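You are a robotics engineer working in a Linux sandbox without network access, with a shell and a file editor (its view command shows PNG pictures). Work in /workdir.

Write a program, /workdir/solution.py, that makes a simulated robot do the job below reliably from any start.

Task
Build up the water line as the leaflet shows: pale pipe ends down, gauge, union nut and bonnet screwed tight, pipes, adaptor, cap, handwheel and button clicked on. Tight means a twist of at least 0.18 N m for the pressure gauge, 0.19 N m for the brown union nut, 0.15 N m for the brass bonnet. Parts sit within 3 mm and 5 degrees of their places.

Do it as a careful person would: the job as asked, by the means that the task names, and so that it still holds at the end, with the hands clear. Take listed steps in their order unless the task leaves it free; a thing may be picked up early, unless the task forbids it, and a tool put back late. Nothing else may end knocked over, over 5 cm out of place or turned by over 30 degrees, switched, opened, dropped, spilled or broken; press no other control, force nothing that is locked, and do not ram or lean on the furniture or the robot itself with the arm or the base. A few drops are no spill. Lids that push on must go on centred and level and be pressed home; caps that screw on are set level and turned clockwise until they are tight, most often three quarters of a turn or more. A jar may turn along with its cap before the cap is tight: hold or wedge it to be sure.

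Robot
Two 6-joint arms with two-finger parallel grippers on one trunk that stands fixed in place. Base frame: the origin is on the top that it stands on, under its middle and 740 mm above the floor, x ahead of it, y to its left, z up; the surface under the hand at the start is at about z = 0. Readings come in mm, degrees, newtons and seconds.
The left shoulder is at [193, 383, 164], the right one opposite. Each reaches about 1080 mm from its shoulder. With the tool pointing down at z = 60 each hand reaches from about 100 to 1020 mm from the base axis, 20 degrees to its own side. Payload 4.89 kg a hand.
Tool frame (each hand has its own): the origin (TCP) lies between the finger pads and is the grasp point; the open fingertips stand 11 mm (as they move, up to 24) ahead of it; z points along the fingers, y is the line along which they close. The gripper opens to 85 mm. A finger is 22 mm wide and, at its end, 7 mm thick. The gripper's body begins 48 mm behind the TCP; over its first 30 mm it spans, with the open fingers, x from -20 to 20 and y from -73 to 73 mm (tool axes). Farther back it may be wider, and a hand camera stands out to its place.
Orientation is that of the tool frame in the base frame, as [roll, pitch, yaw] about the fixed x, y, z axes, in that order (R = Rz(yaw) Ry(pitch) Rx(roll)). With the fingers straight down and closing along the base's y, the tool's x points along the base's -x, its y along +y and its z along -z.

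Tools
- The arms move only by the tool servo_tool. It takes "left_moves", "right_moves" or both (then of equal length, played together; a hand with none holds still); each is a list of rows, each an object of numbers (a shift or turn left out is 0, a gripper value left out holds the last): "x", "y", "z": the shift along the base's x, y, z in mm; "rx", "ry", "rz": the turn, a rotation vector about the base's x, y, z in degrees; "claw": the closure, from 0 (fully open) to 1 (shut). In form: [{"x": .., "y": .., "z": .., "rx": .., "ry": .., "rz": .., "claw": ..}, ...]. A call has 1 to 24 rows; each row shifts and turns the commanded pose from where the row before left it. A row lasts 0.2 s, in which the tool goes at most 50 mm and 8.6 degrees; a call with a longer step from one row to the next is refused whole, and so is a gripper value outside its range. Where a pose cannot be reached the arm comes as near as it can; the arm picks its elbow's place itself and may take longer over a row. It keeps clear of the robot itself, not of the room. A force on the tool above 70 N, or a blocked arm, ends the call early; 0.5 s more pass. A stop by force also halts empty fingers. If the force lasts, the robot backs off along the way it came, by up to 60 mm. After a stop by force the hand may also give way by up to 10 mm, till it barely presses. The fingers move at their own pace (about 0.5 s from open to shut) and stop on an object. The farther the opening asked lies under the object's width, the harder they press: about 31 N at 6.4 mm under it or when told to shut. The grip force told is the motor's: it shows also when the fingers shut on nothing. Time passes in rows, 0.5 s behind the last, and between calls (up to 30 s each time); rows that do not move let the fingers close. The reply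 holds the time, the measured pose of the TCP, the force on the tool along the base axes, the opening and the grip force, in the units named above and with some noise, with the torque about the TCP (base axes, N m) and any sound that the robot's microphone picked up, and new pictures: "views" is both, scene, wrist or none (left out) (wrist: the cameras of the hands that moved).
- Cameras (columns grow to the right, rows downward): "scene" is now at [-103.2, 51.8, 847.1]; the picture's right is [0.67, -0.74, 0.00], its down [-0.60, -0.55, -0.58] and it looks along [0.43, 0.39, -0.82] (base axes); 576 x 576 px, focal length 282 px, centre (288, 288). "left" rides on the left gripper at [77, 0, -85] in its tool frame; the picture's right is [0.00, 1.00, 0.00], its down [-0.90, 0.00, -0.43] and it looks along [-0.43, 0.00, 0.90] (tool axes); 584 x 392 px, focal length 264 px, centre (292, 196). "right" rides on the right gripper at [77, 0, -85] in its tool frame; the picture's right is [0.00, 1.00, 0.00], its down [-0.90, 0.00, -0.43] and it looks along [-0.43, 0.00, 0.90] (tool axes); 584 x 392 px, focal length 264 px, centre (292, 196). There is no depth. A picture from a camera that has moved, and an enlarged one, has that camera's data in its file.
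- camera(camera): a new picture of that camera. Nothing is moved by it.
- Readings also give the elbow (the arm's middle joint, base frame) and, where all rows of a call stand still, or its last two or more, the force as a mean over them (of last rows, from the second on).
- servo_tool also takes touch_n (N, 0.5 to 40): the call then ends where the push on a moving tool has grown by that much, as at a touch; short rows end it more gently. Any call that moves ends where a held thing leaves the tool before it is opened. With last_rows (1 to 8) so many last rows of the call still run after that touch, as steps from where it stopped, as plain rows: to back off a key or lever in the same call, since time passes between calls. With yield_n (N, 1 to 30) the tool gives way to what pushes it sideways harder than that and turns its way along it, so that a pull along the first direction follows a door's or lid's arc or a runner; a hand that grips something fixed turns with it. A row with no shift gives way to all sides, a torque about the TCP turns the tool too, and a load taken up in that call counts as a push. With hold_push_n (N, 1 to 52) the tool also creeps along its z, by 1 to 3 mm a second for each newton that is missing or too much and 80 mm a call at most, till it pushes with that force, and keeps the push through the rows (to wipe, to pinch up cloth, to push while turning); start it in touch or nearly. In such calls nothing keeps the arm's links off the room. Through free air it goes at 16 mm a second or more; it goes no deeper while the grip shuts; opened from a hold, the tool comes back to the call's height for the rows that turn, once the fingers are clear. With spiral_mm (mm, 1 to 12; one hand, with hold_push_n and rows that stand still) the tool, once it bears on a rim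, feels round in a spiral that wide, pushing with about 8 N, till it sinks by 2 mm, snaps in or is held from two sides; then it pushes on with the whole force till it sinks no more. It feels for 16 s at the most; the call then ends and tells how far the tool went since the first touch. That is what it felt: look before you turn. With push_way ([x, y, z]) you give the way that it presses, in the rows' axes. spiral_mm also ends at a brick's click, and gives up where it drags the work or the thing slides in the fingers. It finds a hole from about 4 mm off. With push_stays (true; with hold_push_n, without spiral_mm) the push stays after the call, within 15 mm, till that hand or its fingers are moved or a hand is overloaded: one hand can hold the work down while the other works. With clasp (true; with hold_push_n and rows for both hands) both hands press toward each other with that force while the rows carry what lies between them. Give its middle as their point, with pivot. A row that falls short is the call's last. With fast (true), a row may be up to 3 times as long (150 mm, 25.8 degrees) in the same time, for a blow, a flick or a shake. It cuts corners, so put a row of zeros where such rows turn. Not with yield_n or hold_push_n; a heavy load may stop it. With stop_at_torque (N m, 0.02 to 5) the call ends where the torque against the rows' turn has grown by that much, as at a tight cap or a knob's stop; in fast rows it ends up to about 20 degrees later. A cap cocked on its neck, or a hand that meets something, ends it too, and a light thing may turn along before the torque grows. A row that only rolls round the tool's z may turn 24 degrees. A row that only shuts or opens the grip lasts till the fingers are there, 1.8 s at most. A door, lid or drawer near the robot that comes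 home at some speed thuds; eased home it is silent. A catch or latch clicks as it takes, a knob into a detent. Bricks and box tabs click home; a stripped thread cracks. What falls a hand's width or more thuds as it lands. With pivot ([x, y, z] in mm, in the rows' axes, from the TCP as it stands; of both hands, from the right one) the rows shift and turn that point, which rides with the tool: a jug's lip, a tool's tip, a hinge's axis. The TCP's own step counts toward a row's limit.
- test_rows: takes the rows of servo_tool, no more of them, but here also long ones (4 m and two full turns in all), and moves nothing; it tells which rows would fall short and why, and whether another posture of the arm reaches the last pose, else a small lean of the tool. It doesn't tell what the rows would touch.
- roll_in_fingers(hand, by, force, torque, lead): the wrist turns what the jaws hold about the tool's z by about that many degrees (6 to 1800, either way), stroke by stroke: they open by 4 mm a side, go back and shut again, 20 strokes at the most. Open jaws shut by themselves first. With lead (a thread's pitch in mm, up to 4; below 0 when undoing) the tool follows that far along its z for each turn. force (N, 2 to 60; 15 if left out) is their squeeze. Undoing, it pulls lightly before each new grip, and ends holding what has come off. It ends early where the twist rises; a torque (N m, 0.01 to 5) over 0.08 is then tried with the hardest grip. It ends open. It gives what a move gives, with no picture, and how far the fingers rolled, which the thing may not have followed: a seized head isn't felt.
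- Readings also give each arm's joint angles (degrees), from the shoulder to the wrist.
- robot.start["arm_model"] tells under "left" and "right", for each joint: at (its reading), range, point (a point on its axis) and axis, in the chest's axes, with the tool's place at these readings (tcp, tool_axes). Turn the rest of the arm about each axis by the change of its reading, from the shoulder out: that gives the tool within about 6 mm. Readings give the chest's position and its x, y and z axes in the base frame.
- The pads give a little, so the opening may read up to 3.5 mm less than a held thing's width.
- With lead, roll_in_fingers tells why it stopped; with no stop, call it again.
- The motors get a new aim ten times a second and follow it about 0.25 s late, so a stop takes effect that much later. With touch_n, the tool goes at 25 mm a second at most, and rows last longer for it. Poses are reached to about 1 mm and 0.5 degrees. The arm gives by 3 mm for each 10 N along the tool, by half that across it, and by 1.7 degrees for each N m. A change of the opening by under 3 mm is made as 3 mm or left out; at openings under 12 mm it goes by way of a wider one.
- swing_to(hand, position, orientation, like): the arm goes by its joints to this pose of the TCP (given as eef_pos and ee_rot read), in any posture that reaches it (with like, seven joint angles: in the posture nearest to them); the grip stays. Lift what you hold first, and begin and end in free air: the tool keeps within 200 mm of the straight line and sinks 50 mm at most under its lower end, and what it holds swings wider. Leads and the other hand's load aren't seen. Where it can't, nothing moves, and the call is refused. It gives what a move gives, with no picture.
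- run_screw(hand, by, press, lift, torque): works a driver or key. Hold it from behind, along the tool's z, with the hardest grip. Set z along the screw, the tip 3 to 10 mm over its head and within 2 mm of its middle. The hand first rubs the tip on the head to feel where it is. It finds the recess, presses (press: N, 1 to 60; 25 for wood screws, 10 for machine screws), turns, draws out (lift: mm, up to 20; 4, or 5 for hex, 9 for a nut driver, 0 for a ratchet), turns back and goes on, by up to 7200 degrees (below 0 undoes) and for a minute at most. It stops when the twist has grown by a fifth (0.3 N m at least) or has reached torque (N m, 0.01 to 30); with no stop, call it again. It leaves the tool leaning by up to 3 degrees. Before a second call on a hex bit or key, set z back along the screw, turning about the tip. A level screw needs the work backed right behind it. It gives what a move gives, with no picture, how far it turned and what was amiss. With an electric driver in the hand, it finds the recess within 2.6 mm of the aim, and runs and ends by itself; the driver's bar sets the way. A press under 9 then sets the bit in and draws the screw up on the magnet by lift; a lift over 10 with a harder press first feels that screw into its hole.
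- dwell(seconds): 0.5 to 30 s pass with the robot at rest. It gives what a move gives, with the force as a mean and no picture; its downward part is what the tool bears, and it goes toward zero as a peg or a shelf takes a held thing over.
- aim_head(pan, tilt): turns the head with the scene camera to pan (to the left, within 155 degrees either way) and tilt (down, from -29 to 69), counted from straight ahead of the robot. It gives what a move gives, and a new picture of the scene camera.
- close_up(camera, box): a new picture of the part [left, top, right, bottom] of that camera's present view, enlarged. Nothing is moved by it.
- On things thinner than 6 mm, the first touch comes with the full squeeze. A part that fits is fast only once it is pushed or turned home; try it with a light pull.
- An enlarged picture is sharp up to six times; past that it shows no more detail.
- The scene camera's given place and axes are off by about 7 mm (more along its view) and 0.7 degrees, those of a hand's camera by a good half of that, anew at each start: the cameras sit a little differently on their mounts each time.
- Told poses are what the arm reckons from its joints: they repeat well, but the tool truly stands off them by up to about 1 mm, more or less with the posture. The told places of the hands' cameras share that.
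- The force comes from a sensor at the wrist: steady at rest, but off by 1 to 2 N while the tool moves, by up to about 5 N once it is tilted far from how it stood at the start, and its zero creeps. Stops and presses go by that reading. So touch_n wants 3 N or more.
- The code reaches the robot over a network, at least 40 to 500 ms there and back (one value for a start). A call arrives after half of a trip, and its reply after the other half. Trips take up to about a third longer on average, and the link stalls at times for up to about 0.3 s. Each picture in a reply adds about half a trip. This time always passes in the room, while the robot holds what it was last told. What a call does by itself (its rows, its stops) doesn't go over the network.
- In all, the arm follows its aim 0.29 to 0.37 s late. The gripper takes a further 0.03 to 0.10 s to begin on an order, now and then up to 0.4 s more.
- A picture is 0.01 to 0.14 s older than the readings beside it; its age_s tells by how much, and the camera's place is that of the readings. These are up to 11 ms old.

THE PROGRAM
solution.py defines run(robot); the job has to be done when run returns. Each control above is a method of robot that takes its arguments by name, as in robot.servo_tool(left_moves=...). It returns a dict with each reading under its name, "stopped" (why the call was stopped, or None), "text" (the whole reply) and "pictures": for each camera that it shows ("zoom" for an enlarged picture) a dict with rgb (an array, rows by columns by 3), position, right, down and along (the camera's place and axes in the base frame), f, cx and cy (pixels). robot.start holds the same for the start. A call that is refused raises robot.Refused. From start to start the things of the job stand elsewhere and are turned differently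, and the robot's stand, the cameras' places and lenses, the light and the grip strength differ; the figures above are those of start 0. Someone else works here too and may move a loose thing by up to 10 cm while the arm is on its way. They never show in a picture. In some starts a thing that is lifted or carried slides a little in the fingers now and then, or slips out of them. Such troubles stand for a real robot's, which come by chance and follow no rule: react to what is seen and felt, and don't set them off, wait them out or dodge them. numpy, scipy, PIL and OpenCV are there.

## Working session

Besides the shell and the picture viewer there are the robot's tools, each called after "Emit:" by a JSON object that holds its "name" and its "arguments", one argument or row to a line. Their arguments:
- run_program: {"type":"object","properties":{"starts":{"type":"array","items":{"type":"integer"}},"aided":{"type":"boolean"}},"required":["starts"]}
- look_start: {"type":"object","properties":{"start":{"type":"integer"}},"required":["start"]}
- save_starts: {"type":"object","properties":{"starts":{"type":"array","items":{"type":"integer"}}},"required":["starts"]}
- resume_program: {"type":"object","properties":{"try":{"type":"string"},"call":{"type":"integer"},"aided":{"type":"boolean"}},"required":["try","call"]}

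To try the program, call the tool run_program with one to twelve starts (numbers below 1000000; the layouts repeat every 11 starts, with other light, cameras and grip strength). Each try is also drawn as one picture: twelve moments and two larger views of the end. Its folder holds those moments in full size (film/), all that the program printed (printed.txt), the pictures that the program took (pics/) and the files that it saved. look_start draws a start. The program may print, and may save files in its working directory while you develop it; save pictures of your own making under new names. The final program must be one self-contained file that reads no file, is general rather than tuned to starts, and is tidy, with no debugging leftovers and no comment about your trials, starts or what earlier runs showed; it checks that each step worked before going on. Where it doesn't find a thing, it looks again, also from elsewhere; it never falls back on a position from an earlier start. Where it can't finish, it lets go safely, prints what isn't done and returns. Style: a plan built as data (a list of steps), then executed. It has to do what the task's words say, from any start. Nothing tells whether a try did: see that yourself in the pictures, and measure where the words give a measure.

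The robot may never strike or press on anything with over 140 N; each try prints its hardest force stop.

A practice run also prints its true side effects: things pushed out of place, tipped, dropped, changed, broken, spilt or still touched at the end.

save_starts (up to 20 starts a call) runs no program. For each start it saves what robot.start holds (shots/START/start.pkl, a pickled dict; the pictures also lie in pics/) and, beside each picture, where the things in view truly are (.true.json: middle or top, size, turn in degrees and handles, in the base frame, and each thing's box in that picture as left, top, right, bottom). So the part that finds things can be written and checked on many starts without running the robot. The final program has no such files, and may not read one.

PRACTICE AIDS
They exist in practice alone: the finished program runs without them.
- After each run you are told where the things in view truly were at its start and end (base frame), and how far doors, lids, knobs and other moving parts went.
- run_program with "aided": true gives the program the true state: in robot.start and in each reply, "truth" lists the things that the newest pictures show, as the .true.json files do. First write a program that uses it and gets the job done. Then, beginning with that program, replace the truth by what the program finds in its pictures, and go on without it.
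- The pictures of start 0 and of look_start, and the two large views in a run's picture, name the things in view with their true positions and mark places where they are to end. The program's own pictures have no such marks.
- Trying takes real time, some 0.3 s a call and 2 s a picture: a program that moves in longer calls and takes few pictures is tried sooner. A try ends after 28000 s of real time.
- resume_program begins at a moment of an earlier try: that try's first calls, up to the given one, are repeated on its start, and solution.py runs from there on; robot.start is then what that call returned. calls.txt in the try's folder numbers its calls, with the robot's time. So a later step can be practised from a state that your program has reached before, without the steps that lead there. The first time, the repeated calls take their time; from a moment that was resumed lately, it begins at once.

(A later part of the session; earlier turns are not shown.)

```bash
cd /workdir; cat src/10_head.py src/20_shape.py src/30_data.py src/40_arm.py
```

```text
"""Builds up the water line of the leaflet with the arm that stands nearest to its manifold.

Every part is a solid of revolution. Its outline serves to find it in the hand camera's pictures, to measure
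its pose (on the bench, in the fingers and on the line), to choose grips and to keep the arm clear of it.
Lengths are in mm and angles in degrees. A pose is a 4 x 4 matrix; a part's origin is the middle of the end
that goes down, and its z runs along its axis.
"""
import heapq
from contextlib import contextmanager
from dataclasses import dataclass
from functools import cache, cached_property
from itertools import islice

import cv2
import numpy as np
from scipy import ndimage
from scipy.optimize import least_squares
from scipy.spatial.distance import cdist
from scipy.spatial.transform import Rotation

UP = np.array([0.0, 0.0, 1.0])


class Trouble(Exception):
    """An attempt went wrong; the step looks again and starts over."""


# ---------------------------------------------------------------- poses

def pose(shift=(0, 0, 0), turn=(0, 0, 0)):
    """The pose with this position and this rotation vector."""
    result = np.eye(4)
    result[:3, :3] = Rotation.from_rotvec(turn, degrees=True).as_matrix()
    result[:3, 3] = shift
    return result


def spin(angle):
    return pose(turn=(0, 0, angle))


def pitch(angle):
    return pose(turn=(0, angle, 0))


def along(length):
    return pose((0, 0, length))


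def about(centre, angle):
    """The turn about the upright line through a point."""
    return pose(centre) @ spin(angle) @ pose(-centre)


def sites(rows):
    """The upright poses for rows of x, y, z and heading."""
    rows = np.asarray(rows, float)
    frames = np.tile(np.eye(4), (len(rows), 1, 1))
    frames[:, :3, :3] = Rotation.from_rotvec(rows[:, 3:] * UP, degrees=True).as_matrix()
    frames[:, :3, 3] = rows[:, :3]
    return frames


def invert(frame):
    return np.linalg.inv(frame)


def apply(frame, points):
    return np.asarray(points, float) @ frame[:3, :3].T + frame[:3, 3]


def apply_all(frames, points):
    """The points in each of many poses."""
    return points @ frames[:, :3, :3].swapaxes(1, 2) + frames[:, None, :3, 3]


def placed(frame, edges):
    """Points and directions in a pose."""
    return apply(frame, edges[0]), edges[1] @ frame[:3, :3].T


def difference(start, end):
    """Shift and rotation vector, in base axes, that lead from one pose to another."""
    turn = Rotation.from_matrix(end[:3, :3] @ start[:3, :3].T).as_rotvec(degrees=True)
    return np.r_[end[:3, 3] - start[:3, 3], turn]


def lean(frame):
    """Angle between a pose's z and the vertical."""
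    return float(np.degrees(np.arccos(np.clip(frame[2, 2], -1, 1))))


def spun_like(frame, other):
    """A pose, turned about its own z to lie as near as it can to another."""
    between = frame[:3, :3].T @ other[:3, :3]
    return frame @ spin(np.degrees(np.arctan2(between[1, 0] - between[0, 1], between[0, 0] + between[1, 1])))


def slant(tool):
    """Angle between the fingers and straight down."""
    return 180 - lean(tool)


def norm(vectors):
    return np.linalg.norm(vectors, axis=-1)


def unit(vectors):
    return vectors / np.maximum(norm(vectors), 1e-9)[..., None]


def dot(a, b):
    return np.sum(a * b, axis=-1)


def lattice(*axes):
    """All combinations of the given coordinates, one a row."""
    return np.stack(np.meshgrid(*axes, indexing="ij"), -1).reshape(-1, len(axes)).astype(float)


def segment_distance(points, start, end):
    way = end - start
    share = np.clip(dot(points - start, way) / dot(way, way), 0, 1)
    return norm(points - start - share[..., None] * way)


# ---------------------------------------------------------------- shapes

# How each material differs from the bench in log(red / green), log(blue / green) and log(brightness): mean, spread
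COLOURS = (
    ("bench", (0.00, 0.00, 0.00), (0.03, 0.03, 0.25)),
    ("bench", (0.02, -0.01, -0.55), (0.035, 0.035, 0.30)),
    ("brown", (0.45, -0.17, -0.60), (0.06, 0.06, 0.45)),
    ("brown", (0.33, -0.04, -0.03), (0.06, 0.04, 0.18)),
    ("pale", (0.23, 0.00, 0.30), (0.04, 0.05, 0.20)),
    ("blue", (-0.38, 0.46, -0.10), (0.17, 0.09, 0.40)),
    ("brass", (0.24, -0.41, -0.60), (0.08, 0.12, 0.45)),
    ("brass", (0.21, -0.16, 0.15), (0.04, 0.09, 0.25)),
    ("red", (0.85, -0.02, -0.15), (0.20, 0.07, 0.35)),
    ("orange", (0.52, -0.13, 0.18), (0.10, 0.10, 0.20)),
    ("black", (0.09, 0.10, -0.75), (0.03, 0.04, 0.30)),
    ("white", (0.08, 0.12, 0.55), (0.03, 0.035, 0.18)),
    ("steel", (0.08, 0.08, -0.05), (0.045, 0.055, 0.45)),
    ("wood", (0.25, -0.15, -0.05), (0.035, 0.045, 0.22)),
)
MATERIALS = list(dict.fromkeys(name for name, _, _ in COLOURS))


def revolve(section, angle):
    """Points or vectors (radial, axial) turned about the axis by angles in radians."""
    radial, axial = np.asarray(section, float).T
    return np.stack(np.broadcast_arrays(radial * np.cos(angle), radial * np.sin(angle), axial), -1)


class Shape:
    """A solid of revolution, from its outline: (radius, height, material up to the next corner), anticlockwise.

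    rough lists the corners that are truly ribbed or six-sided; their edges are trusted less.
    """

    CELL = 0.2

    def __init__(self, *outline, rough=()):
        self.corners = np.array([corner[:2] for corner in outline], float)
        self.materials = np.array([MATERIALS.index(corner[2]) for corner in outline])
        self.radius, self.height = self.corners.max(0)
        self.middle = np.array([0, 0, self.height / 2])
        self.reach = float(norm(self.corners - [0, self.height / 2]).max())
        self.faces = list(zip(self.corners, np.roll(self.corners, -1, 0)))
        self.trust = np.where(np.isin(np.arange(len(outline)), rough), 0.3, 1.0)

    @cached_property
    def section(self):
        """Material of each cell of the half section, 0 for air."""
        pixels = np.rint(self.corners / self.CELL + [0, 1]).astype(np.int32)
        size = pixels.max(0)[::-1] + 2
        solid = cv2.fillPoly(np.zeros(size, np.uint8), [pixels], 1)
        skin = np.zeros(size, np.uint8)
        for a, b, material in zip(pixels, np.roll(pixels, -1, 0), self.materials):
            if a[0] + b[0] > 0:
                cv2.line(skin, a.tolist(), b.tolist(), int(material))
        nearest = ndimage.distance_transform_edt(skin == 0, return_distances=False, return_indices=True)
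        return skin[tuple(nearest)] * solid

    @cached_property
    def core(self):
        """The half section less a thin skin, so that a surface does not hide itself."""
        return cv2.erode((self.section > 0).astype(np.uint8), np.ones((3, 3), np.uint8))

    def _look_up(self, table, points):
        row = np.clip(points[..., 2] / self.CELL + 1.5, 0, table.shape[0] - 1).astype(int)
        column = np.minimum(np.hypot(points[..., 0], points[..., 1]) / self.CELL + 0.5, table.shape[1] - 1)
        return table[row, column.astype(int)]

    def cast(self, eye, rays):
        """The material that each ray from the eye meets first, 0 for none."""
        depth = dot(self.middle - eye, rays)[:, None] + np.arange(-self.reach, self.reach, 0.8)
        met = self._look_up(self.section, eye + depth[..., None] * rays[:, None])
        return met[np.arange(len(met)), (met > 0).argmax(1)]

    @cached_property
    def looks(self):
        """How the shape looks from afar, at each five degrees off its axis, on a plane across the line of sight.

        Gives points of a lattice followed by points on edges, the materials at the first (0: the band about the
        outline; -1: tells nothing), and the directions of the second.
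        """
        fine, sides = (self.reach + 6) / 22, np.arange(-22, 23)
        across, kept = lattice(sides, sides) * fine, lattice(sides, sides) @ [1, 3] % 10 == 0
        looks = []
        for angle in range(0, 181, 5):
            frame = pose(self.middle) @ pitch(angle)
            eye = apply(frame, [0, 0, 400])
            met = self.cast(eye, unit(apply(frame, np.c_[across, 0 * kept]) - eye)).astype(np.int32)
            gap = ndimage.distance_transform_edt(met.reshape(len(sides), -1) == 0).ravel() * fine
            points, directions = placed(invert(frame), self.edges(eye))
            some = np.searchsorted(np.cumsum(norm(directions)), np.linspace(0.01, 0.99, 60) * norm(directions).sum())
            points = points[some, :2] / (1 - points[some, 2:] / 400)
            looks.append((np.float32(np.r_[across[kept], points]),
                          np.where((gap == 0) | ((gap > 1.8) & (gap < 6.5)), met, -1)[kept],
                          np.float32(directions[some, :2])))
        return [np.array(series) for series in zip(*looks)]

    @cached_property
    def main(self):
        """The materials that make up a good share of what is seen."""
        areas = np.bincount(self.looks[1][self.looks[1] > 0])
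        return np.flatnonzero(areas > 0.15 * areas.sum())

    def look(self, frames, eye, project):
        """The looks in these poses, as they fall in a picture: pixels with materials, and pixels with directions."""
        middles, axes = frames[:, :3] @ np.r_[self.middle, 1], frames[:, :3, 2]
        sight = unit(eye - middles)
        second = unit(np.cross(axes, sight) + [1e-6, 0, 0])
        centres = project(middles)
        basis = np.float32(np.stack([project(middles + way) - centres for way in (np.cross(second, sight), second)], 1))
        angles = np.degrees(np.arccos(np.clip(dot(axes, sight), -1, 1)))
        points, materials, directions = (series[np.rint(angles / 5).astype(int)] for series in self.looks)
        areas, edges = np.split(np.float32(centres[:, None]) + points @ basis, [materials.shape[1]], 1)
        return areas, materials, edges, directions @ basis

    def hides(self, eye, points):
        steps = np.arange(0.7, 2 * self.reach, 0.7)[:, None]
        return self._look_up(self.core, points[:, None] + steps * unit(eye - points)[:, None]).any(1)

    @cached_property
    def rims(self):
        """Points round each corner, their directions, the normals of the faces there, and which are creases."""
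        normals = unit(np.roll(self.corners, -1, 0) - self.corners)[:, ::-1] * [1, -1]
        creases = (dot(normals, np.roll(normals, 1, 0)) < 0.82) | (self.materials != np.roll(self.materials, 1))
        counts = np.where(self.corners[:, 0] > 0, 24 + 2 * self.corners[:, 0], 0).astype(int)
        corner = np.repeat(np.arange(len(counts)), counts)
        angle = np.concatenate([np.linspace(0, 2 * np.pi, count, endpoint=False) for count in counts])
        faces = np.stack([revolve(normals[corner - 1], angle), revolve(normals[corner], angle)])
        ways = revolve([1, 0], angle + np.pi / 2) * self.trust[corner, None]
        return revolve(self.corners[corner], angle), ways, faces, creases[corner]

    def edges(self, eye):
        """Points and directions (as long as their trust) of the rims and flanks that show as edges from the eye."""
        rims, ways, faces, creases = self.rims
        facing = (dot(faces, eye - rims) > 0).sum(0)
        shown = (facing == 1) | (creases & (facing == 2))
        points, directions = [rims[shown]], [ways[shown]]
        for (start, end), trust in zip(self.faces, np.maximum(self.trust, np.roll(self.trust, -1))):
            widening, rise = end - start
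            grazing = (rise * start[0] + widening * (eye[2] - start[1])) / (rise * np.hypot(*eye[:2]) + 1e-9)
            if rise > 1 and start[0] > 0 and abs(grazing) < 1:
                flank = np.linspace(start, end, int(rise / 1.5) + 3)[1:-1]
                for angle in np.arctan2(eye[1], eye[0]) + np.array([-1, 1]) * np.arccos(grazing):
                    points.append(revolve(flank, angle))
                    directions.append(np.tile(trust * revolve(unit(end - start), angle), (len(flank), 1)))
        points, directions = np.concatenate(points), np.concatenate(directions)
        seen = ~self.hides(eye, points)
        return points[seen], directions[seen]

    def skin(self, spacing):
        """Points all over the surface."""
        rings = np.concatenate([np.linspace(a, b, int(norm(b - a) / spacing) + 2)[:-1] for a, b in self.faces])
        counts = (2 * np.pi * rings[:, 0] / spacing).astype(int) + 1
        angles = [np.linspace(0, 2 * np.pi, count, endpoint=False) for count in counts]
        return revolve(np.repeat(rings, counts, 0), np.concatenate(angles))

    def resting(self, leaning):
        """The pose on a level surface through the origin, with the middle over it and the axis leaning toward x."""
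        frame = pitch(leaning) @ pose(-self.middle)
        lowest = frame[2, 3] + np.min(self.corners[:, 1] * frame[2, 2] - self.corners[:, 0] * abs(frame[0, 2]))
        return along(-lowest) @ frame

    @cached_property
    def weight(self):
        """Height of the centre of mass."""
        row, column = np.nonzero(self.section)
        return np.average((row - 1) * self.CELL, weights=column)

    @cached_property
    def settles(self):
        """For each whole degree of lean, the lean to which the shape falls when it is let go on a level surface."""
        angles = np.radians(np.arange(181))[:, None]
        height = np.max((self.weight - self.corners[:, 1]) * np.cos(angles) + self.corners[:, 0] * np.sin(angles), 1)
        leans = np.arange(181)
        for _ in range(180):
            around = np.clip(leans[:, None] + np.arange(-3, 4), 0, 180)
            leans = around[np.arange(181), height[around].argmin(1)]
        return leans

    @property
    def rests(self):
        return np.unique(self.settles)


# ---------------------------------------------------------------- the kit

@dataclass(frozen=True, eq=False)
class Part:
    name: str
    shape: Shape
    bands: tuple          # where fingers may hold it: (lowest height, highest height, width); the first is for fitting
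    tips: float           # the fingertips' height on the part when it is held from above for fitting
    squeeze: float = 85   # how far under its width the jaws are told to shut
    soft: bool = False    # whether the grip squashes it

    @cached_property
    def skin(self):
        return self.shape.skin(1.4)


def pipe(name, length, tips):
    outline = Shape((11, 0, "pale"), (12.5, 0.5, "pale"), (12.5, 20, "brown"), (12.5, length - 0.2, "brown"),
                    (11, length, "brown"))
    return Part(name, outline, ((2, length - 1, 25),), tips)


LONG_PIPE = pipe("long brown pipe", 85, tips=62)
SHORT_PIPE = pipe("short brown pipe", 52, tips=30)
ADAPTOR = Part("blue adaptor", Shape(
    (12.8, 0, "blue"), (17, 0, "blue"), (16.9, 30, "blue"), (10.2, 30, "brass"), (10, 42.6, "brass"),
    (6, 42.6, "brass"), (6, 18, "blue"), (12.8, 18, "blue"), rough=[2]), ((0, 30, 34),), tips=10)
STRAINER = Part("orange strainer washer", Shape(
    (0, 0, "steel"), (5, 0, "steel"), (5.3, 12.3, "orange"), (9.3, 12.3, "orange"), (9.4, 16, "orange"),
    (3.9, 16, "orange"), (3.9, 12, "black"), (0, 12, "black")), ((12, 16, 18.5),), tips=11, squeeze=3)
GAUGE = Part("pressure gauge", Shape(
    (10, 0, "brass"), (15.4, 0, "brass"), (15.4, 17, "brass"), (6.7, 17, "brass"), (6.7, 24, "black"),
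    (24, 24, "black"), (26, 26, "black"), (26.3, 41, "steel"), (26.5, 46, "steel"), (24.5, 46.4, "white"),
    (0, 46.4, "white"), (0, 14, "brass"), (10, 14, "brass"), rough=[0, 1, 2, 3, 4, 12]), ((26, 46, 52.5),), tips=27)
GASKET = Part("black union gasket", Shape(
    (9, 0, "black"), (12, 0, "black"), (12, 7.2, "black"), (18, 7.2, "black"), (18, 11.2, "black"),
    (8.9, 11, "black")), ((7, 11, 36),), tips=6, squeeze=12, soft=True)
TAIL = Part("brown union tail", Shape(
    (6, 0, "brown"), (8.2, 0, "brown"), (8.5, 5.5, "brown"), (18.5, 5.5, "brown"), (18.5, 9.8, "brown"),
    (16, 10.1, "brown"), (16, 35, "brown"), (12.75, 35, "brown"), (12.75, 17, "brown"), (6, 17, "brown")),
    ((11, 35, 31.5), (5, 10, 37)), tips=16)
NUT = Part("brown union nut", Shape(
    (20.7, 0, "brown"), (26.5, 0, "brown"), (26.6, 20.8, "brown"), (25, 23, "brown"), (16.6, 23, "brown"),
    (16.7, 18.7, "brown"), (20.7, 18.7, "brown"), rough=[1, 2]), ((0, 21, 53),), tips=5)
CAP = Part("white test cap", Shape(
    (12.8, 0, "white"), (16.3, 0, "white"), (16.3, 20.5, "white"), (14.1, 24.2, "white"), (0, 24.2, "white"),
    (0, 19.5, "white"), (12.8, 19.5, "white")), ((0, 22, 32.5),), tips=7)
JUMPER = Part("brass jumper", Shape(
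    (0, 0, "red"), (8.6, 0, "red"), (8.7, 3, "brass"), (9, 4.8, "brass"), (3, 5.2, "brass"), (3, 28.8, "brass"),
    (0, 29, "brass")), ((6, 29, 6), (0, 5, 18)), tips=20)
BONNET = Part("brass bonnet", Shape(
    (4.2, 0, "brass"), (9.7, 0, "brass"), (10, 8, "brass"), (14.1, 8, "brass"), (14.1, 22, "brass"),
    (4.2, 22, "brass"), (4.3, 56.5, "brass"), (0, 56.5, "brass"), (0, 20, "brass"), (4.2, 20, "brass"),
    rough=[3, 4]), ((8, 22, 31), (24, 57, 9)), tips=11)
DOME = Part("chrome cover dome", Shape(
    (24, 0, "steel"), (26.1, 0, "steel"), (25.3, 10, "steel"), (24, 18, "steel"), (17, 22.4, "steel"),
    (5.1, 23, "steel"), (5.1, 20, "steel"), (17, 19.5, "steel"), (22, 17, "steel")), ((0, 11, 52),), tips=2.5)
HANDWHEEL = Part("red handwheel", Shape(
    (4.7, 0, "red"), (8.5, 0, "red"), (8.5, 10, "red"), (23.3, 10, "red"), (23.5, 20, "red"), (22, 22.2, "red"),
    (5.4, 21.6, "red"), (5.4, 16, "red"), (0, 16, "red"), (0, 13, "red"), (4.7, 13, "red"), rough=[3, 4]),
    ((10, 21, 46),), tips=7)
BUTTON = Part("blue index button", Shape(
    (0, 0, "blue"), (4.7, 0, "blue"), (4.7, 4.7, "blue"), (8.4, 4.7, "blue"), (8.5, 11.8, "blue"), (7, 13.4, "blue"),
    (0, 13.4, "blue")), ((5, 12, 17),), tips=6)

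PARTS = (LONG_PIPE, SHORT_PIPE, ADAPTOR, STRAINER, GAUGE, GASKET, TAIL, NUT, CAP, JUMPER, BONNET, DOME,
         HANDWHEEL, BUTTON)


@dataclass(frozen=True, eq=False)
class Port:
    """An upright opening of the manifold, whose origin is on the bench under its middle and whose y runs along it."""
    offset: float
    outer: float
    inner: float
    finished: float       # how tall it is with all its parts on

    RIM = 70.2
    middle, reach = np.array([0, 0, RIM]), 20

    @property
    def frame(self):
        return pose((0, self.offset, 0))

    @cached_property
    def shape(self):
        return Shape((self.inner, 0, "brown"), (self.outer, 0, "brown"), (self.outer, self.RIM, "brown"),
                     (self.inner, self.RIM, "brown"))

    def edges(self, eye):
        points, directions = self.shape.edges(eye)
        rim = points[:, 2] == self.RIM
        return points[rim], directions[rim]


VALVE, UNION, TEE = PORTS = Port(-95, 14.6, 10.65, 136), Port(0, 19.1, 12.25, 145), Port(95, 16.3, 12.8, 200)


class Rims:
    """The rims of all three ports, as one model."""
    middle, reach = Port.middle, 115

    @staticmethod
    def edges(eye):
        rims = [placed(port.frame, port.edges(eye - port.frame[:3, 3])) for port in PORTS]
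        return [np.concatenate(series) for series in zip(*rims)]


BOARD = (40, 140, 20)      # half width, half length and height of the manifold's board
RUN = (17, 136, 56)        # the same of the pipe run on it
EASEL_SLOPE = 1.4          # of the stands on which the leaflets lean back


# ---------------------------------------------------------------- the arm

CAMERA = np.array([77.0, 0.0, -85.0])      # in the tool frame
FINGERS_DOWN = pitch(180)


def fingertips(opening):
    """How far the fingertips stand ahead of the TCP."""
    return float(np.sqrt(57 ** 2 - (opening / 2 - 4.5) ** 2) - 31.5)


def balls(points, radius):
    return np.c_[points, np.full(len(points), radius)]


def gaps(bodies, other):
    """How far each of many bodies of balls keeps from another one."""
    spans = (cdist(body[:, :3], other[:, :3]) - other[:, 3] - body[:, 3:] for body in bodies)
    return np.array([span.min(initial=np.inf) for span in spans])


def pad_points(opening):
    """Points on the two fingers, in the tool frame."""
    half, tip = opening / 2, fingertips(opening)
    pad = lattice(np.linspace(-11, 11, 7), half + np.array([0, 3.5, 7]), tip - np.array([0, 8, 20, 36]))
    back = lattice([-8, -3, 3, 8], [half + 13], tip - np.array([6, 16, 28]))
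    finger = np.r_[pad, back]
    return np.r_[finger, finger * [1, -1, 1]]


def hand_balls(opening):
    """Balls (x, y, z, radius) that fill the hand behind the fingers, with its camera, in the tool frame."""
    half, tip = opening / 2, fingertips(opening)
    links = np.array([[0, half + 12, tip - 42], [0, half + 17, tip - 52], [0, 0.7 * half + 27, 0.5 * tip - 66],
                      [0, 0.45 * half + 37, -80], [0, half / 2 + 6, tip - 58], [0, 20, -62], [0, 0, -62]])
    links = np.r_[links + [7, 0, 0], links - [7, 0, 0]]
    return np.r_[balls(np.r_[links, links * [1, -1, 1]], 14),
                 balls(lattice([0], [0], [-110, -140, -175, -210, -242, -265]), 46),
                 balls(lattice([68, 88], [-12, 12], [-97, -115]), 19),
                 balls(lattice([-43], [-10, 10], [-94, -120]), 19)]


def lowest_of_hand(tool, opening):
    hand = np.r_[hand_balls(opening), balls(pad_points(opening), -2)]
    return float(np.min(apply(tool, hand[:, :3])[:, 2] - hand[:, 3]))


class Arm:
    """Kinematics of one six-joint arm. Joint values come as rows of six; the left arm mirrors the right one."""

    UPPER, FORE, OFFSET, WRIST, TOOL, LINK = 425.0, 392.0, 134.0, 100.0, 242.0, 72.0
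    LOW, HIGH = np.array([-165, -80, 12, -60, 18, -171]), np.array([165, 100, 162, 265, 162, 171])
    MAST = np.array([[-65.0, 0, 0], [-90.0, 0, 600]])

    def __init__(self, side, start):
        self.shoulder = np.array(start["chest position"]) + start["arm_model"][side]["point"][0]
        self.mirror = np.array([1, 1 if side == "right" else -1, 1])

    def _links(self, joints):
        pan, lift, elbow, bend, swing, roll = np.radians(joints).T[..., None]
        ahead = np.c_[np.cos(pan), np.sin(pan), 0 * pan]
        aside = np.cross(UP, ahead)
        dip = lift + elbow - bend
        link = ahead * np.cos(dip) - UP * np.sin(dip)
        z = aside * np.cos(swing) - (UP * np.cos(dip) + ahead * np.sin(dip)) * np.sin(swing)
        x = -link * np.cos(roll) - np.cross(z, link) * np.sin(roll)
        upper = self.UPPER * (ahead * np.sin(lift) + UP * np.cos(lift))
        fore = self.FORE * (ahead * np.sin(lift + elbow) + UP * np.cos(lift + elbow))
        return [vector * self.mirror for vector in (aside, upper, fore, link, x, z)]

    def tool(self, joints):
        """The tool's pose for each row of joint values."""
        aside, upper, fore, link, x, z = self._links(joints)
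        tcp = self.shoulder + upper + fore + self.OFFSET * aside + self.WRIST * link + self.TOOL * z
        frames = np.tile(np.eye(4), (len(joints), 1, 1))
        frames[:, :3] = np.stack([x, np.cross(z, x), z, tcp], -1)
        return frames

    def joints(self, frames):
        """Joint values for each tool pose, elbow up; a row of NaN where it is out of reach."""
        frames = np.asarray(frames)
        x, z = frames[:, :3, 0] * self.mirror, frames[:, :3, 2] * self.mirror
        centre = (frames[:, :3, 3] - self.shoulder) * self.mirror - self.TOOL * z
        with np.errstate(invalid="ignore"):
            span = np.hypot(centre[:, 0], centre[:, 1])
            pan = np.arctan2(centre[:, 1], centre[:, 0]) - np.arcsin(self.OFFSET / span)
            ahead = np.c_[np.cos(pan), np.sin(pan), 0 * pan]
            swing = np.arccos(dot(z, np.cross(UP, ahead)))
            dip = np.arctan2(-dot(z, ahead), -z[:, 2])
            link = ahead * np.cos(dip)[:, None] - UP * np.sin(dip)[:, None]
            out, up = dot(centre - self.WRIST * link, ahead), centre[:, 2] - self.WRIST * link[:, 2]
            elbow = np.arccos((out ** 2 + up ** 2 - self.UPPER ** 2 - self.FORE ** 2) / (2 * self.UPPER * self.FORE))
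            lift = np.arctan2(out, up) - np.arctan2(self.FORE * np.sin(elbow), self.UPPER + self.FORE * np.cos(elbow))
            roll = np.arctan2(-dot(x, np.cross(z, link)), -dot(x, link))
            joints = np.degrees(np.c_[pan, lift, elbow, lift + elbow - dip, swing, roll])
            joints[~((joints > self.LOW) & (joints < self.HIGH)).all(1) | (span < self.OFFSET + 20)] = np.nan
        return joints

    def link_balls(self, joints):
        """Centres of balls of the radius LINK that fill the arm from the elbow to the wrist."""
        aside, upper, fore, link = self._links(joints)[:4]
        shares = [(0, 138, 0), (0, 60, 0), (0, 0, 0), (0.2, 0, 0), (0.4, 0, 0), (0.6, 0, 0), (0.8, 0, 0),
                  (1.03, -10, 0), (1, 60, 0), (1, 134, -20), (1, 134, 40)]
        return np.stack([self.shoulder + upper + a * fore + b * aside + c * link for a, b, c in shares], 1)

    def upper_gap(self, joints, columns):
        """How far the shoulder's housing and the upper arm keep from upright columns (x, y, top, radius)."""
        aside, upper = (vector[:, None] for vector in self._links(joints)[:2])
        shares = np.array([[0, 158], [0, 120], [0.13, 138], [0.26, 138], [0.4, 138], [0.55, 138]])
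        offsets = (self.shoulder + shares[:, :1] * upper + shares[:, 1:] * aside)[:, :, None] - columns[:, :3]
        beside, above = norm(offsets[..., :2]) - columns[:, 3], offsets[..., 2]
        return np.hypot(np.maximum(beside, 0), np.maximum(above, 0)).min((1, 2), initial=np.inf) - 62

    def body(self, joints, opening):
        """For each row of joint values, balls (x, y, z, radius) that fill the whole arm with room to spare."""
        aside, upper = self._links(joints)[:2]
        shares = np.r_[[[0, 0, -100], [0, 0, 0], [0, 70, 0]], lattice([0, 0.25, 0.5, 0.75], [138], [0])]
        near = np.stack([self.shoulder + a * upper + b * aside + c * UP for a, b, c in shares], 1)
        fingers = lattice([-5, 5], np.array([-1, 1]) * (opening / 2 + 5), fingertips(opening) - np.array([6, 18, 30]))
        hand = np.r_[hand_balls(opening), balls(fingers, 10)]
        centres = np.concatenate([apply_all(self.tool(joints), hand[:, :3]), near, self.link_balls(joints)], 1)
        radii = np.r_[hand[:, 3], np.full(centres.shape[1] - len(hand), self.LINK + 8)]
        return np.dstack([centres, np.tile(radii, (len(joints), 1))])

    def covers(self, joints, points):
        """Which of the points (one list for each row of joint values) lie in the base, shoulder or upper arm."""
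        aside, upper = (vector[:, None] for vector in self._links(joints)[:2])
        root = self.shoulder + 138 * aside
        return (segment_distance(points, self.shoulder * [1, 1, 0], self.shoulder) < 78) \
            | (segment_distance(points, self.shoulder, root) < 72) | (segment_distance(points, root, root + upper) < 72)

    def self_gap(self, joints, opening):
        """How much nearer the controller lets the arm come to the robot's own body."""
        aside, upper, fore, link, x, z = (vector[:, None] for vector in self._links(joints))
        wrist = self.shoulder + upper + fore + self.OFFSET * aside
        hand = np.array([[0, opening / 2 + 2, 2, 25], [0, -opening / 2 - 2, 2, 25], [84, 0, -102, 23],
                         [0, opening / 5 + 33, -53, 37], [0, -opening / 5 - 33, -53, 37], [0, 0, -150, 47],
                         [0, 0, -215, 47], [0, 0, -280, 47], [-43, 0, -110, 21]])
        centres = wrist + self.WRIST * link + hand[:, :1] * x + hand[:, 1:2] * np.cross(z, x) \
            + (self.TOOL + hand[:, 2:3]) * z
        centres = np.concatenate([centres, wrist + np.array([[13], [94]]) * link], 1)
        radii = np.r_[hand[:, 3], 75, 75]
        root = self.shoulder + 136 * aside
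        body = np.minimum(segment_distance(centres, root, root + upper) - 78.5,
                          segment_distance(centres, self.shoulder * [1, 1, 0], self.shoulder) - 89)
        body = np.minimum(body, segment_distance(centres, *self.MAST) - 50) - radii
        forearm = segment_distance(centres[:, :5], self.shoulder + upper, self.shoulder + upper + fore) - 50 - radii[:5]
        elbow = self.shoulder + upper + np.array([[0], [70], [140]]) * aside
        mast = segment_distance(np.concatenate([elbow, elbow[:, 2:] - 0.3 * upper], 1), *self.MAST) - 90
        return np.concatenate([body, forearm, mast], 1).min(1)
```

```bash
cd /workdir; cat src/50_view.py src/60_plan.py
```

```text
# ---------------------------------------------------------------- pictures

def behind_fingers(tool, opening, eye, points):
    """Which points the fingers and their links hide from the eye, or nearly."""
    half, tip = opening / 2, fingertips(opening)
    eye, points = apply(invert(tool), eye), apply(invert(tool), points)
    hidden = np.zeros(len(points), bool)
    for box in ([(-12, half - 1, tip - 45), (12, half + 14, tip + 1)],
                [(-21, half - 6, -90), (21, half + 36, tip - 38)], [(-24, -1, -90), (24, 45, -46)]):
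        for side in (1, -1):
            with np.errstate(divide="ignore", invalid="ignore"):
                cuts = (np.array(box)[:, None] * [1, side, 1] - eye) / (points - eye)
            enter, leave = cuts.min(0).max(1), cuts.max(0).min(1)
            hidden |= (enter < leave) & (enter < 1)
    return hidden


class Lens:
    """A hand camera's pose and optics, with the fingers that stand in front of it."""

    def __init__(self, frame, focal, centre, size, tool, opening):
        self.frame, self.focal, self.centre, self.size = frame, focal, centre, size
        self.tool, self.opening = tool, opening

    @property
    def eye(self):
        return self.frame[:3, 3]

    def project(self, points):
        local = (points - self.eye) @ self.frame[:3, :3]
        return self.centre + self.focal * local[..., :2] / np.maximum(local[..., 2:], 1)

    def rays(self, pixels):
        return unit(np.c_[(pixels - self.centre) / self.focal, np.ones(len(pixels))]) @ self.frame[:3, :3].T

    def scale(self, points):
        """Pixels to the millimetre at these points."""
        return self.focal / np.maximum((points - self.eye) @ self.frame[:3, 2], 1)

    def within(self, pixels):
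        return ((pixels > 2) & (pixels < self.size - 3)).all(-1)

    def sees(self, points):
        return self.within(self.project(points)) & ~behind_fingers(self.tool, self.opening, self.eye, points)


class View(Lens):
    """A picture of a hand camera."""

    def __init__(self, picture, mount, tool, opening):
        axes = Rotation.from_matrix(np.column_stack([picture["right"], picture["down"], picture["along"]]))
        self.told = pose(picture["position"], axes.as_rotvec(degrees=True))
        self.rgb, self.widened, self.fits = picture["rgb"], {}, None
        centre = np.array([picture["cx"], picture["cy"]]) - 0.5
        super().__init__(self.told @ mount, picture["f"], centre, np.array(self.rgb.shape[1::-1]), tool, opening)

    @cached_property
    def smooth(self):
        return cv2.GaussianBlur(self.rgb.astype(np.float32), (0, 0), 0.9)

    @property
    def colours(self):
        red, green, blue = np.moveaxis(np.log(self.smooth + 4), -1, 0)
        return np.stack([red - green, blue - green, (red + green + blue) / 3], -1)

    def find_tone(self, points):
        """The middling hue at these points."""
        return np.median(self.sample(self.colours, self.project(points[self.sees(points)])[:, None])[:, 0, :2], 0)

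    def paint(self, tone):
        """Works out how well each pixel fits each material (0 to 255), given the bench's hue."""
        colours = self.colours
        off = norm(colours[::3, ::3, :2] - tone)
        colours -= np.median(colours[::3, ::3][off <= max(0.05, np.percentile(off, 5))], 0)
        chances = np.zeros((len(MATERIALS), *colours.shape[:2]), np.float32)
        for name, mean, spread in COLOURS:
            offset, layer = (colours - np.float32(mean)) / np.float32(spread), chances[MATERIALS.index(name)]
            np.maximum(layer, float(np.prod(spread)) ** -0.5 / (1 + np.einsum("ijk,ijk->ij", offset, offset) / 5) ** 2, layer)
        rays = self.rays(lattice(*[np.arange(0, side, 4) for side in self.size[::-1]])[:, ::-1])
        free = np.uint8(self.sees(self.eye + 300 * rays) & (rays[:, 2] < -0.3)).reshape(-1, self.size[0] // 4)
        free[-1] = free[:, -1] = 0
        self.fits = np.uint8(255.5 * cv2.resize(free, self.size.tolist()) * chances / np.maximum(chances.max(0), 3))

    def pick(self, layers, layer, pixels):
        """Values from 0 to 1 out of a stack of byte images."""
        column, row = (np.clip(pixels[..., k] + 0.5, 0, int(self.size[k]) - 1).astype(np.int32) for k in (0, 1))
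        return layers.ravel().take((layer * self.size[1] + row) * self.size[0] + column) / np.float32(255)

    def likeness(self, shape, frames, tolerance):
        """How well colours and edges agree with a shape on the bench, in each of these poses (0 to 1)."""
        areas, materials, edges, directions = shape.look(frames, self.eye, self.project)
        fits = self.pick(self.fits, np.maximum(materials, 0), areas)
        spilt = np.max([self.pick(self.fits, material, areas) for material in shape.main], 0) * (1 - fits)
        clear = self.edge_at(edges, directions, tolerance * self.focal / self.eye[2]).mean(1)
        return np.mean(fits, 1, where=materials > 0) * (1 - np.mean(spilt, 1, where=materials == 0)) * clear

    def project_plane(self, image, height):
        """An image of this view as it falls on the bench's cells at some height."""
        optics = np.array([[self.focal, 0, self.centre[0]], [0, self.focal, self.centre[1]], [0, 0, 1]])
        corner = np.r_[Bench.ORIGIN + Bench.CELL / 2, height] - self.eye
        cells = np.column_stack([[0, Bench.CELL, 0], [Bench.CELL, 0, 0], corner])
        return cv2.warpPerspective(image, optics @ self.frame[:3, :3].T @ cells, Bench.SIZE[::-1],
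                                   flags=cv2.WARP_INVERSE_MAP | cv2.INTER_NEAREST)

    @cached_property
    def relief(self):
        """For each of eight directions, how clearly an edge runs across it at each pixel (0 to 1)."""
        dx, dy = (cv2.Sobel(self.smooth, cv2.CV_32F, *order) / 8 for order in ((1, 0), (0, 1)))
        slopes = np.stack([norm(dx * float(np.cos(a)) + dy * float(np.sin(a))) for a in np.arange(8) * np.pi / 8])
        steepest = slopes.max(0)
        return np.uint8((slopes > 0.9 * steepest) * (255 * steepest ** 2 / (steepest ** 2 + 12)))

    def edge_at(self, pixels, directions, reach):
        """How clearly an edge runs in these directions, within some pixels of these."""
        size = 2 * int(reach) + 1
        if size not in self.widened:
            self.widened = dict(list(self.widened.items())[-1:])
            self.widened[size] = np.stack([cv2.dilate(layer, np.ones((size, size))) for layer in self.relief])
        layer = np.rint(np.arctan2(-directions[..., 0], directions[..., 1]) * 8 / np.pi).astype(int) % 8
        return self.pick(self.widened[size], layer, pixels)

    def merit(self, points, directions, shifts, tolerance):
        """How well these edges lie on the picture's edges, within a tolerance, after each of the shifts."""
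        ways = self.project(points + directions) - self.project(points)
        clear = self.edge_at(self.project(points + shifts[:, None]), ways, tolerance * self.scale(points.mean(0)))
        return np.average(clear, 1, norm(directions))

    @staticmethod
    def sample(image, pixels):
        pixels = pixels.astype(np.float32)
        return cv2.remap(image, pixels[..., 0], pixels[..., 1], cv2.INTER_LINEAR, borderMode=cv2.BORDER_REPLICATE)

    def across(self, points, directions):
        """Where edges should lie in the picture, and their normals there."""
        pixels = self.project(points)
        way = unit(self.project(points + 0.05 * directions) - pixels)
        return pixels, np.c_[way[:, 1], -way[:, 0]]

    def match(self, points, directions, distance):
        """The strongest nearby edge for each model point: its pixel, its normal and a weight (0 for none)."""
        pixels, normals = self.across(points, directions)
        reach = max(2, int(distance * self.scale(points.mean(0)) + 0.5))
        line = pixels[:, None] + np.arange(-reach - 2, reach + 3)[:, None] * normals[:, None]
        beside = 1.5 * np.c_[-normals[:, 1], normals[:, 0]][:, None]
        colours = sum(self.sample(self.smooth, line + side * beside) for side in (-1, 0, 1)) / 3
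        contrast = norm(colours[:, 2:] - colours[:, :-2]) / 2
        steps, middle = np.arange(-reach, reach + 1), contrast[:, 1:-1]
        peaks = middle * (middle >= contrast[:, :-2]) * (middle >= contrast[:, 2:]) * np.exp(-(steps / reach) ** 2)
        best = peaks.argmax(1)
        before, peak, after = (contrast[np.arange(len(points)), best + k] for k in range(3))
        offset = steps[best] + np.clip(0.5 * (before - after) / np.minimum(before - 2 * peak + after, -1e-6), -1, 1)
        found = pixels + offset[:, None] * normals
        return found, normals, norm(directions) * (peaks.max(1) > 1.2) * self.within(found) * peak / (peak + 4)

    def misfit(self, points, found, normals, weights):
        """Weighted distances, in mm at the points, between model points and their matched edges."""
        return dot(self.project(points) - found, normals) * weights / self.scale(points)


def visible_edges(model, frame, view, others=()):
    """The model's edges, in its own frame, that neither the fingers nor the other (shape, pose) pairs hide."""
    points, directions = model.edges(apply(invert(frame), view.eye))
    seen = view.sees(apply(frame, points))
    for shape, other in others:
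        seen &= ~shape.hides(apply(invert(other), view.eye), apply(invert(other) @ frame, points))
    return points[seen], directions[seen]


def steps(reach, step):
    """A lattice about zero, out to the reach along each axis."""
    return lattice(*[np.arange(-int(far / step), int(far / step) + 1) * step for far in reach])


def locate(model, views, guess, spread, reach, axes=np.eye(4), others=(), tolerance=0.5):
    """Lays a model's edges on those in the views; gives its pose and the share of its edges that were found.

    The model is shifted along the axes and turned about its middle: spread tells how far each of these six
    values may well lie from the guess (0: not at all), and reach how far they are searched.
    """
    spread, pivot = np.array(spread, float), pose(apply(guess, model.middle) - axes[:3, 3]) @ axes
    free, nominal = spread > 0, invert(pivot) @ guess

    def place(values):
        return pivot @ pose(values[:3], values[3:]) @ nominal

    def oddness(values):
        return 0.012 * np.log1p((values[..., free] / spread[free]) ** 2).sum(-1)

    def search(turn):
        frame, shifts = place(np.r_[0, 0, 0, turn]), steps(reach[:3], 1.7 * tolerance)
        values = np.c_[shifts, np.tile(turn, (len(shifts), 1))]
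        merits = -oddness(values)
        for view in views:
            edges = placed(frame, [half[::2] for half in visible_edges(model, frame, view, others)])
            if len(edges[0]) >= 6:
                merits += view.merit(*edges, shifts @ axes[:3, :3].T, tolerance) / len(views)
        return merits.max(), values[merits.argmax()]

    def refine(values):
        for distance in (2.6 * tolerance, 2 * tolerance, 0.7, 0.6):
            frame = place(values)
            seen = [(view, visible_edges(model, frame, view, others)) for view in views]
            seen = [(view, edges, view.match(*placed(frame, edges), distance))
                    for view, edges in seen if len(edges[0]) >= 12]
            if not seen:
                return values, 0.0

            def misfits(trial):
                values[free] = trial
                moved = place(values)
                return np.concatenate([view.misfit(apply(moved, edges[0]), *match) for view, edges, match in seen])

            def residuals(trial):
                misfit = misfits(trial)
                softened = misfit / (1 + (3 * misfit / distance) ** 2) ** 0.25
                return np.r_[25 * softened * np.sqrt(len(seen) / len(misfit)), trial / spread[free]]

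            left = misfits(least_squares(residuals, values[free], x_scale=spread[free], max_nfev=10).x)
        found = np.abs(left) < 0.4 * np.concatenate([match[2] for _, _, match in seen])
        return values, np.average(found, weights=np.concatenate([norm(edges[1]) for _, edges, _ in seen]))

    turns = steps(reach[3:], np.degrees(2.5 * tolerance / model.reach))
    starts = sorted(map(search, turns), key=lambda start: -start[0])[:3]
    values, support = max((refine(values) for _, values in starts), key=lambda end: end[1] - oddness(end[0]))
    return place(values), float(support)


# ---------------------------------------------------------------- keeping clear

class Bench:
    """What stands on the bench: a height map of the fixed things, and the poses of the parts."""

    CELL = 2.0
    SIZE = (480, 1100)
    ORIGIN = np.array([-150.0, -1100.0])
    TALLEST = 280

    def __init__(self, bases):
        self.bases = bases
        self.level = 0.0
        self.manifold = None
        self.others = np.full(self.SIZE, self.TALLEST, np.int16)      # heights of all that is no part of the job
        self.places = {}
        self.fitted = []
        self.idle = np.empty((0, 4))      # balls that fill the arm which stands still

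    @cached_property
    def cells(self):
        """The middle of each cell."""
        return (lattice(*map(np.arange, self.SIZE)).reshape(*self.SIZE, 2) + 0.5) * self.CELL + self.ORIGIN

    def index(self, points):
        cells = np.clip((points[..., :2] - self.ORIGIN) / self.CELL, 0, np.array(self.SIZE) - 1).astype(int)
        return cells[..., 0], cells[..., 1]

    def port(self, port):
        return self.manifold @ port.frame

    def on_board(self, places, margin=0):
        return (np.abs((places - self.manifold[:2, 3]) @ self.manifold[:2, :2]) < np.add(BOARD[:2], margin)).all(-1)

    def ground(self, places):
        """The points of the bench's top, or of the board's, at these places."""
        return np.c_[places, self.level + BOARD[2] * self.on_board(places)]

    def built(self):
        """The cells under the manifold's board and under the arms' bases."""
        return np.any([self.on_board(self.cells, 4)] + [norm(self.cells - base[:2]) < 88 for base in self.bases], 0)

    def solids(self, but):
        """The ports and the fitted parts, each as (shape, pose), but for one."""
        return [(port.shape, self.port(port)) for port in PORTS if port is not but] \
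            + [(part.shape, self.places[part]) for part in self.fitted if part is not but]

    def covered(self, margin):
        """The cells under the parts, or within a margin of them."""
        cells = np.zeros(self.SIZE, np.uint8)
        for part, frame in self.places.items():
            cv2.fillConvexPoly(cells, cv2.convexHull(np.column_stack(self.index(apply(frame, part.skin))[::-1])), 1)
        return cv2.dilate(cells, disc_kernel(margin)) > 0

    def columns(self, finished=False):
        """The ports and what is on them, now or in the end, as upright columns (x, y, top, radius)."""
        ports = [(*self.port(port)[:2, 3], *((self.level + port.finished, 27) if finished else (port.RIM, port.outer)))
                 for port in PORTS if self.manifold is not None]
        parts = [(*apply(frame, part.shape.height * UP), part.shape.radius)
                 for part, frame in self.places.items() if frame[2, 3] > self.level + 50 and lean(frame) < 20]
        return np.reshape(ports + parts, (-1, 4))

    def heights(self, without=(), finished=False):
        """The height of each cell, without some parts, and if so asked with room for the finished line."""
        heights = self.others.copy()
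        solids = [apply(frame, part.skin) for part, frame in self.places.items() if part not in without]
        if self.manifold is not None:
            solids += [disc(column[3]) + column[:3] for column in self.columns(finished)[:len(PORTS)]]
            solids += [apply(self.manifold, lattice(np.arange(-w, w + 1), np.arange(-l, l + 1), [h]))
                       for w, l, h in (BOARD, RUN)]
        for points in solids:
            np.maximum.at(heights, self.index(points), np.rint(points[:, 2] - self.level).astype(np.int16))
        return heights


@cache
def disc(radius):
    points = lattice(*[np.linspace(-radius, radius, int(1.4 * radius) + 2)] * 2, [0])
    return points[norm(points) <= radius]


def disc_kernel(radius):
    return cv2.getStructuringElement(cv2.MORPH_ELLIPSE, (2 * int(radius / Bench.CELL) + 1,) * 2)


class Planner:
    """Tells which postures are clear of the bench's things and of the robot itself, and finds ways between them."""

    WIDEST = 44
    OVERHEAD = (700, 570)      # the room that is farther ahead and higher than this is not seen, and not entered
    DRAWN_IN = (-8, 86, 78, 90)      # the four middle joints with the hand high up, near the shoulder
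    EFFORT = np.array([1.5, 1.5, 1.0, 0.8, 0.8, 0.5])

    def __init__(self, arm, bench, without=(), finished=False):
        self.arm, self.bench = arm, bench
        grown = [bench.heights(without, finished)]
        for count in range(self.WIDEST):
            form = cv2.MORPH_CROSS if count % 2 else cv2.MORPH_RECT
            grown.append(cv2.dilate(grown[-1], cv2.getStructuringElement(form, (3, 3))))
        self.grown, self.columns = np.stack(grown), bench.columns(finished)
        pans = np.arange(-180.0, 181)
        barred = pans[arm.upper_gap(np.c_[pans, np.zeros((len(pans), 5))], self.columns) < 2]
        self.pans = barred[barred < 0].max(initial=-180), barred[barred > 0].min(initial=180)

    def top(self, points, radius):
        """The greatest height within a radius of each point."""
        steps = np.minimum(np.rint(np.asarray(radius) / self.bench.CELL), self.WIDEST).astype(int)
        return self.grown[(steps, *self.bench.index(points))] + self.bench.level

    def _balls_clear(self, centres, radii):
        above = [centres[..., 2] - depth * radii > self.top(centres, width * radii)
                 for width, depth in ((0.5, 1), (0.85, 0.87), (1, 0.53))]
        return np.all(above + [norm(np.maximum(self.OVERHEAD - centres[..., ::2], 0)) > radii], (0, 2))

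    def clear(self, joints, opening, margin, load=None, under=0.7):
        """Which rows of joint values keep this margin; fingers and load keep only 'under' to what lies below."""
        result = (joints[:, 0] > self.pans[0]) & (joints[:, 0] < self.pans[1])
        result[result] = self.arm.self_gap(joints[result], opening) > min(margin, 6) - 4
        if result.any():
            frames, hand = self.arm.tool(joints[result]), hand_balls(opening)
            tips = pad_points(opening) if load is None else np.r_[pad_points(opening), load]
            tips, centres = apply_all(frames, tips), apply_all(frames, hand[:, :3])
            result[result] = (tips[..., 2] - under > self.top(tips, margin)).all(1) \
                & self._balls_clear(centres, hand[:, 3] + margin) \
                & self._balls_clear(self.arm.link_balls(joints[result]), np.array(Arm.LINK + margin))
            result[result] = (gaps(self.arm.body(joints[result], opening), self.bench.idle) > margin) \
                & (self.arm.upper_gap(joints[result], self.columns) > 2)
        return result

    def in_sight(self, eyes, joints, target, nearest):
        """Which camera places see a target past the things farther than 'nearest' from it, and past the arm."""
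        line = target + np.linspace(0, 1, 40)[:, None] * (eyes[:, None] - target)
        hidden = (line[..., 2] < self.top(line, 6)) & (norm((line - target)[..., :2]) > nearest)
        return ~(hidden | self.arm.covers(joints, line)).any(1)

    def rate(self, stops, opening, start=None):
        """The cost of each series of tool poses (first axis: the series): infinite unless all of it is clear."""
        count, length = stops.shape[:2]
        joints = self.arm.joints(stops.reshape(-1, 4, 4)).reshape(count, length, 6)
        passing = np.abs(np.diff(joints, axis=1)).max((1, 2), initial=0) < 60
        cost = np.full(count, np.inf)
        for margin, price in ((2, 60), (4, 25), (8, 8), (14, 0)):
            for stop in range(length):
                passing[passing] = self.clear(joints[passing, stop], opening, margin)
            cost[passing] = price
        cost += np.maximum(0, np.abs(joints[..., 4] - 90).max(1) - 45)
        if start is not None:
            cost += 0.03 * np.abs(joints[:, -1] - start) @ self.EFFORT
        return np.nan_to_num(cost, nan=np.inf, posinf=np.inf)

    def between(self, start, end):
        """Joint values along the direct way, close enough to be checked and to be sent as rows."""
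        tcp = self.arm.tool(np.linspace(start, end, 5))[:, :3, 3]
        count = max(np.abs(end - start).max() / 3, norm(np.diff(tcp, axis=0)).sum() / 12)
        return np.linspace(start, end, int(count) + 2)[1:]

    def way(self, start, goal, opening, load=None):
        """Joint values along a clear way, or None. It leads by raised and halfway poses where it has to."""
        ends = self.arm.tool(np.array([start, goal]))
        stops = [pose((0, 0, rise)) @ end for end in ends for rise in (30, 70, 120, 190)]
        stops += [end @ along(-back) for end in ends for back in (50, 110)]
        drawn_in = np.linspace(start, goal, 3)
        drawn_in[:, 1:5] = self.DRAWN_IN
        nodes = np.r_[[start, goal], self.arm.joints(stops), drawn_in]
        random = np.random.default_rng(0)
        for margin, extra in ((16, 6), (8, 20), (4, 40), (2, 60)):
            blend = start + random.uniform(0, 1, (extra, 1)) * (goal - start)
            frames = self.arm.tool(blend)
            frames[:, :3, 3] += random.uniform([-40, -90, 20], [160, 90, 220], (extra, 3))
            nodes = np.r_[nodes, self.arm.joints(frames)]
            nodes = nodes[np.isfinite(nodes[:, 0])]
            way = self._search(nodes, opening, load, margin)
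            if way is not None:
                return way
        return None

    def _search(self, nodes, opening, load, margin):
        """The cheapest chain of direct ways from the first node to the second."""
        tcp = self.arm.tool(nodes)[:, :3, 3]
        usable = self.clear(nodes, opening, margin, load, margin)
        usable[1] = True
        lengths = norm((nodes[:, None] - nodes) * self.EFFORT) + 0.2 * norm(tcp[:, None] - tcp)
        queue, reached = [(0.0, 0.0, 0, 0)], {}
        while queue:
            _, cost, node, parent = heapq.heappop(queue)
            if node in reached:
                continue
            piece = self.between(nodes[parent], nodes[node]) if node else np.empty((0, 6))
            if node and not self._piece_clear(piece, tcp[:2], opening, load, margin):
                continue
            reached[node] = np.r_[reached.get(parent, piece), piece]
            if node == 1:
                return reached[node]
            for other in np.flatnonzero(usable):
                total = cost + lengths[node, other] + 3
                heapq.heappush(queue, (total + lengths[other, 1], total, other, node))
        return None

    def _piece_clear(self, piece, ends, opening, load, margin):
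        """The margin holds along the way; close to the two ends, which are given, a small one does."""
        tight = piece[~self.clear(piece, opening, margin, load, margin)]
        near = norm(self.arm.tool(tight)[:, None, :3, 3] - ends).min(1) < 45
        return near.all() and self.clear(tight, opening, 1.5, load).all()
```

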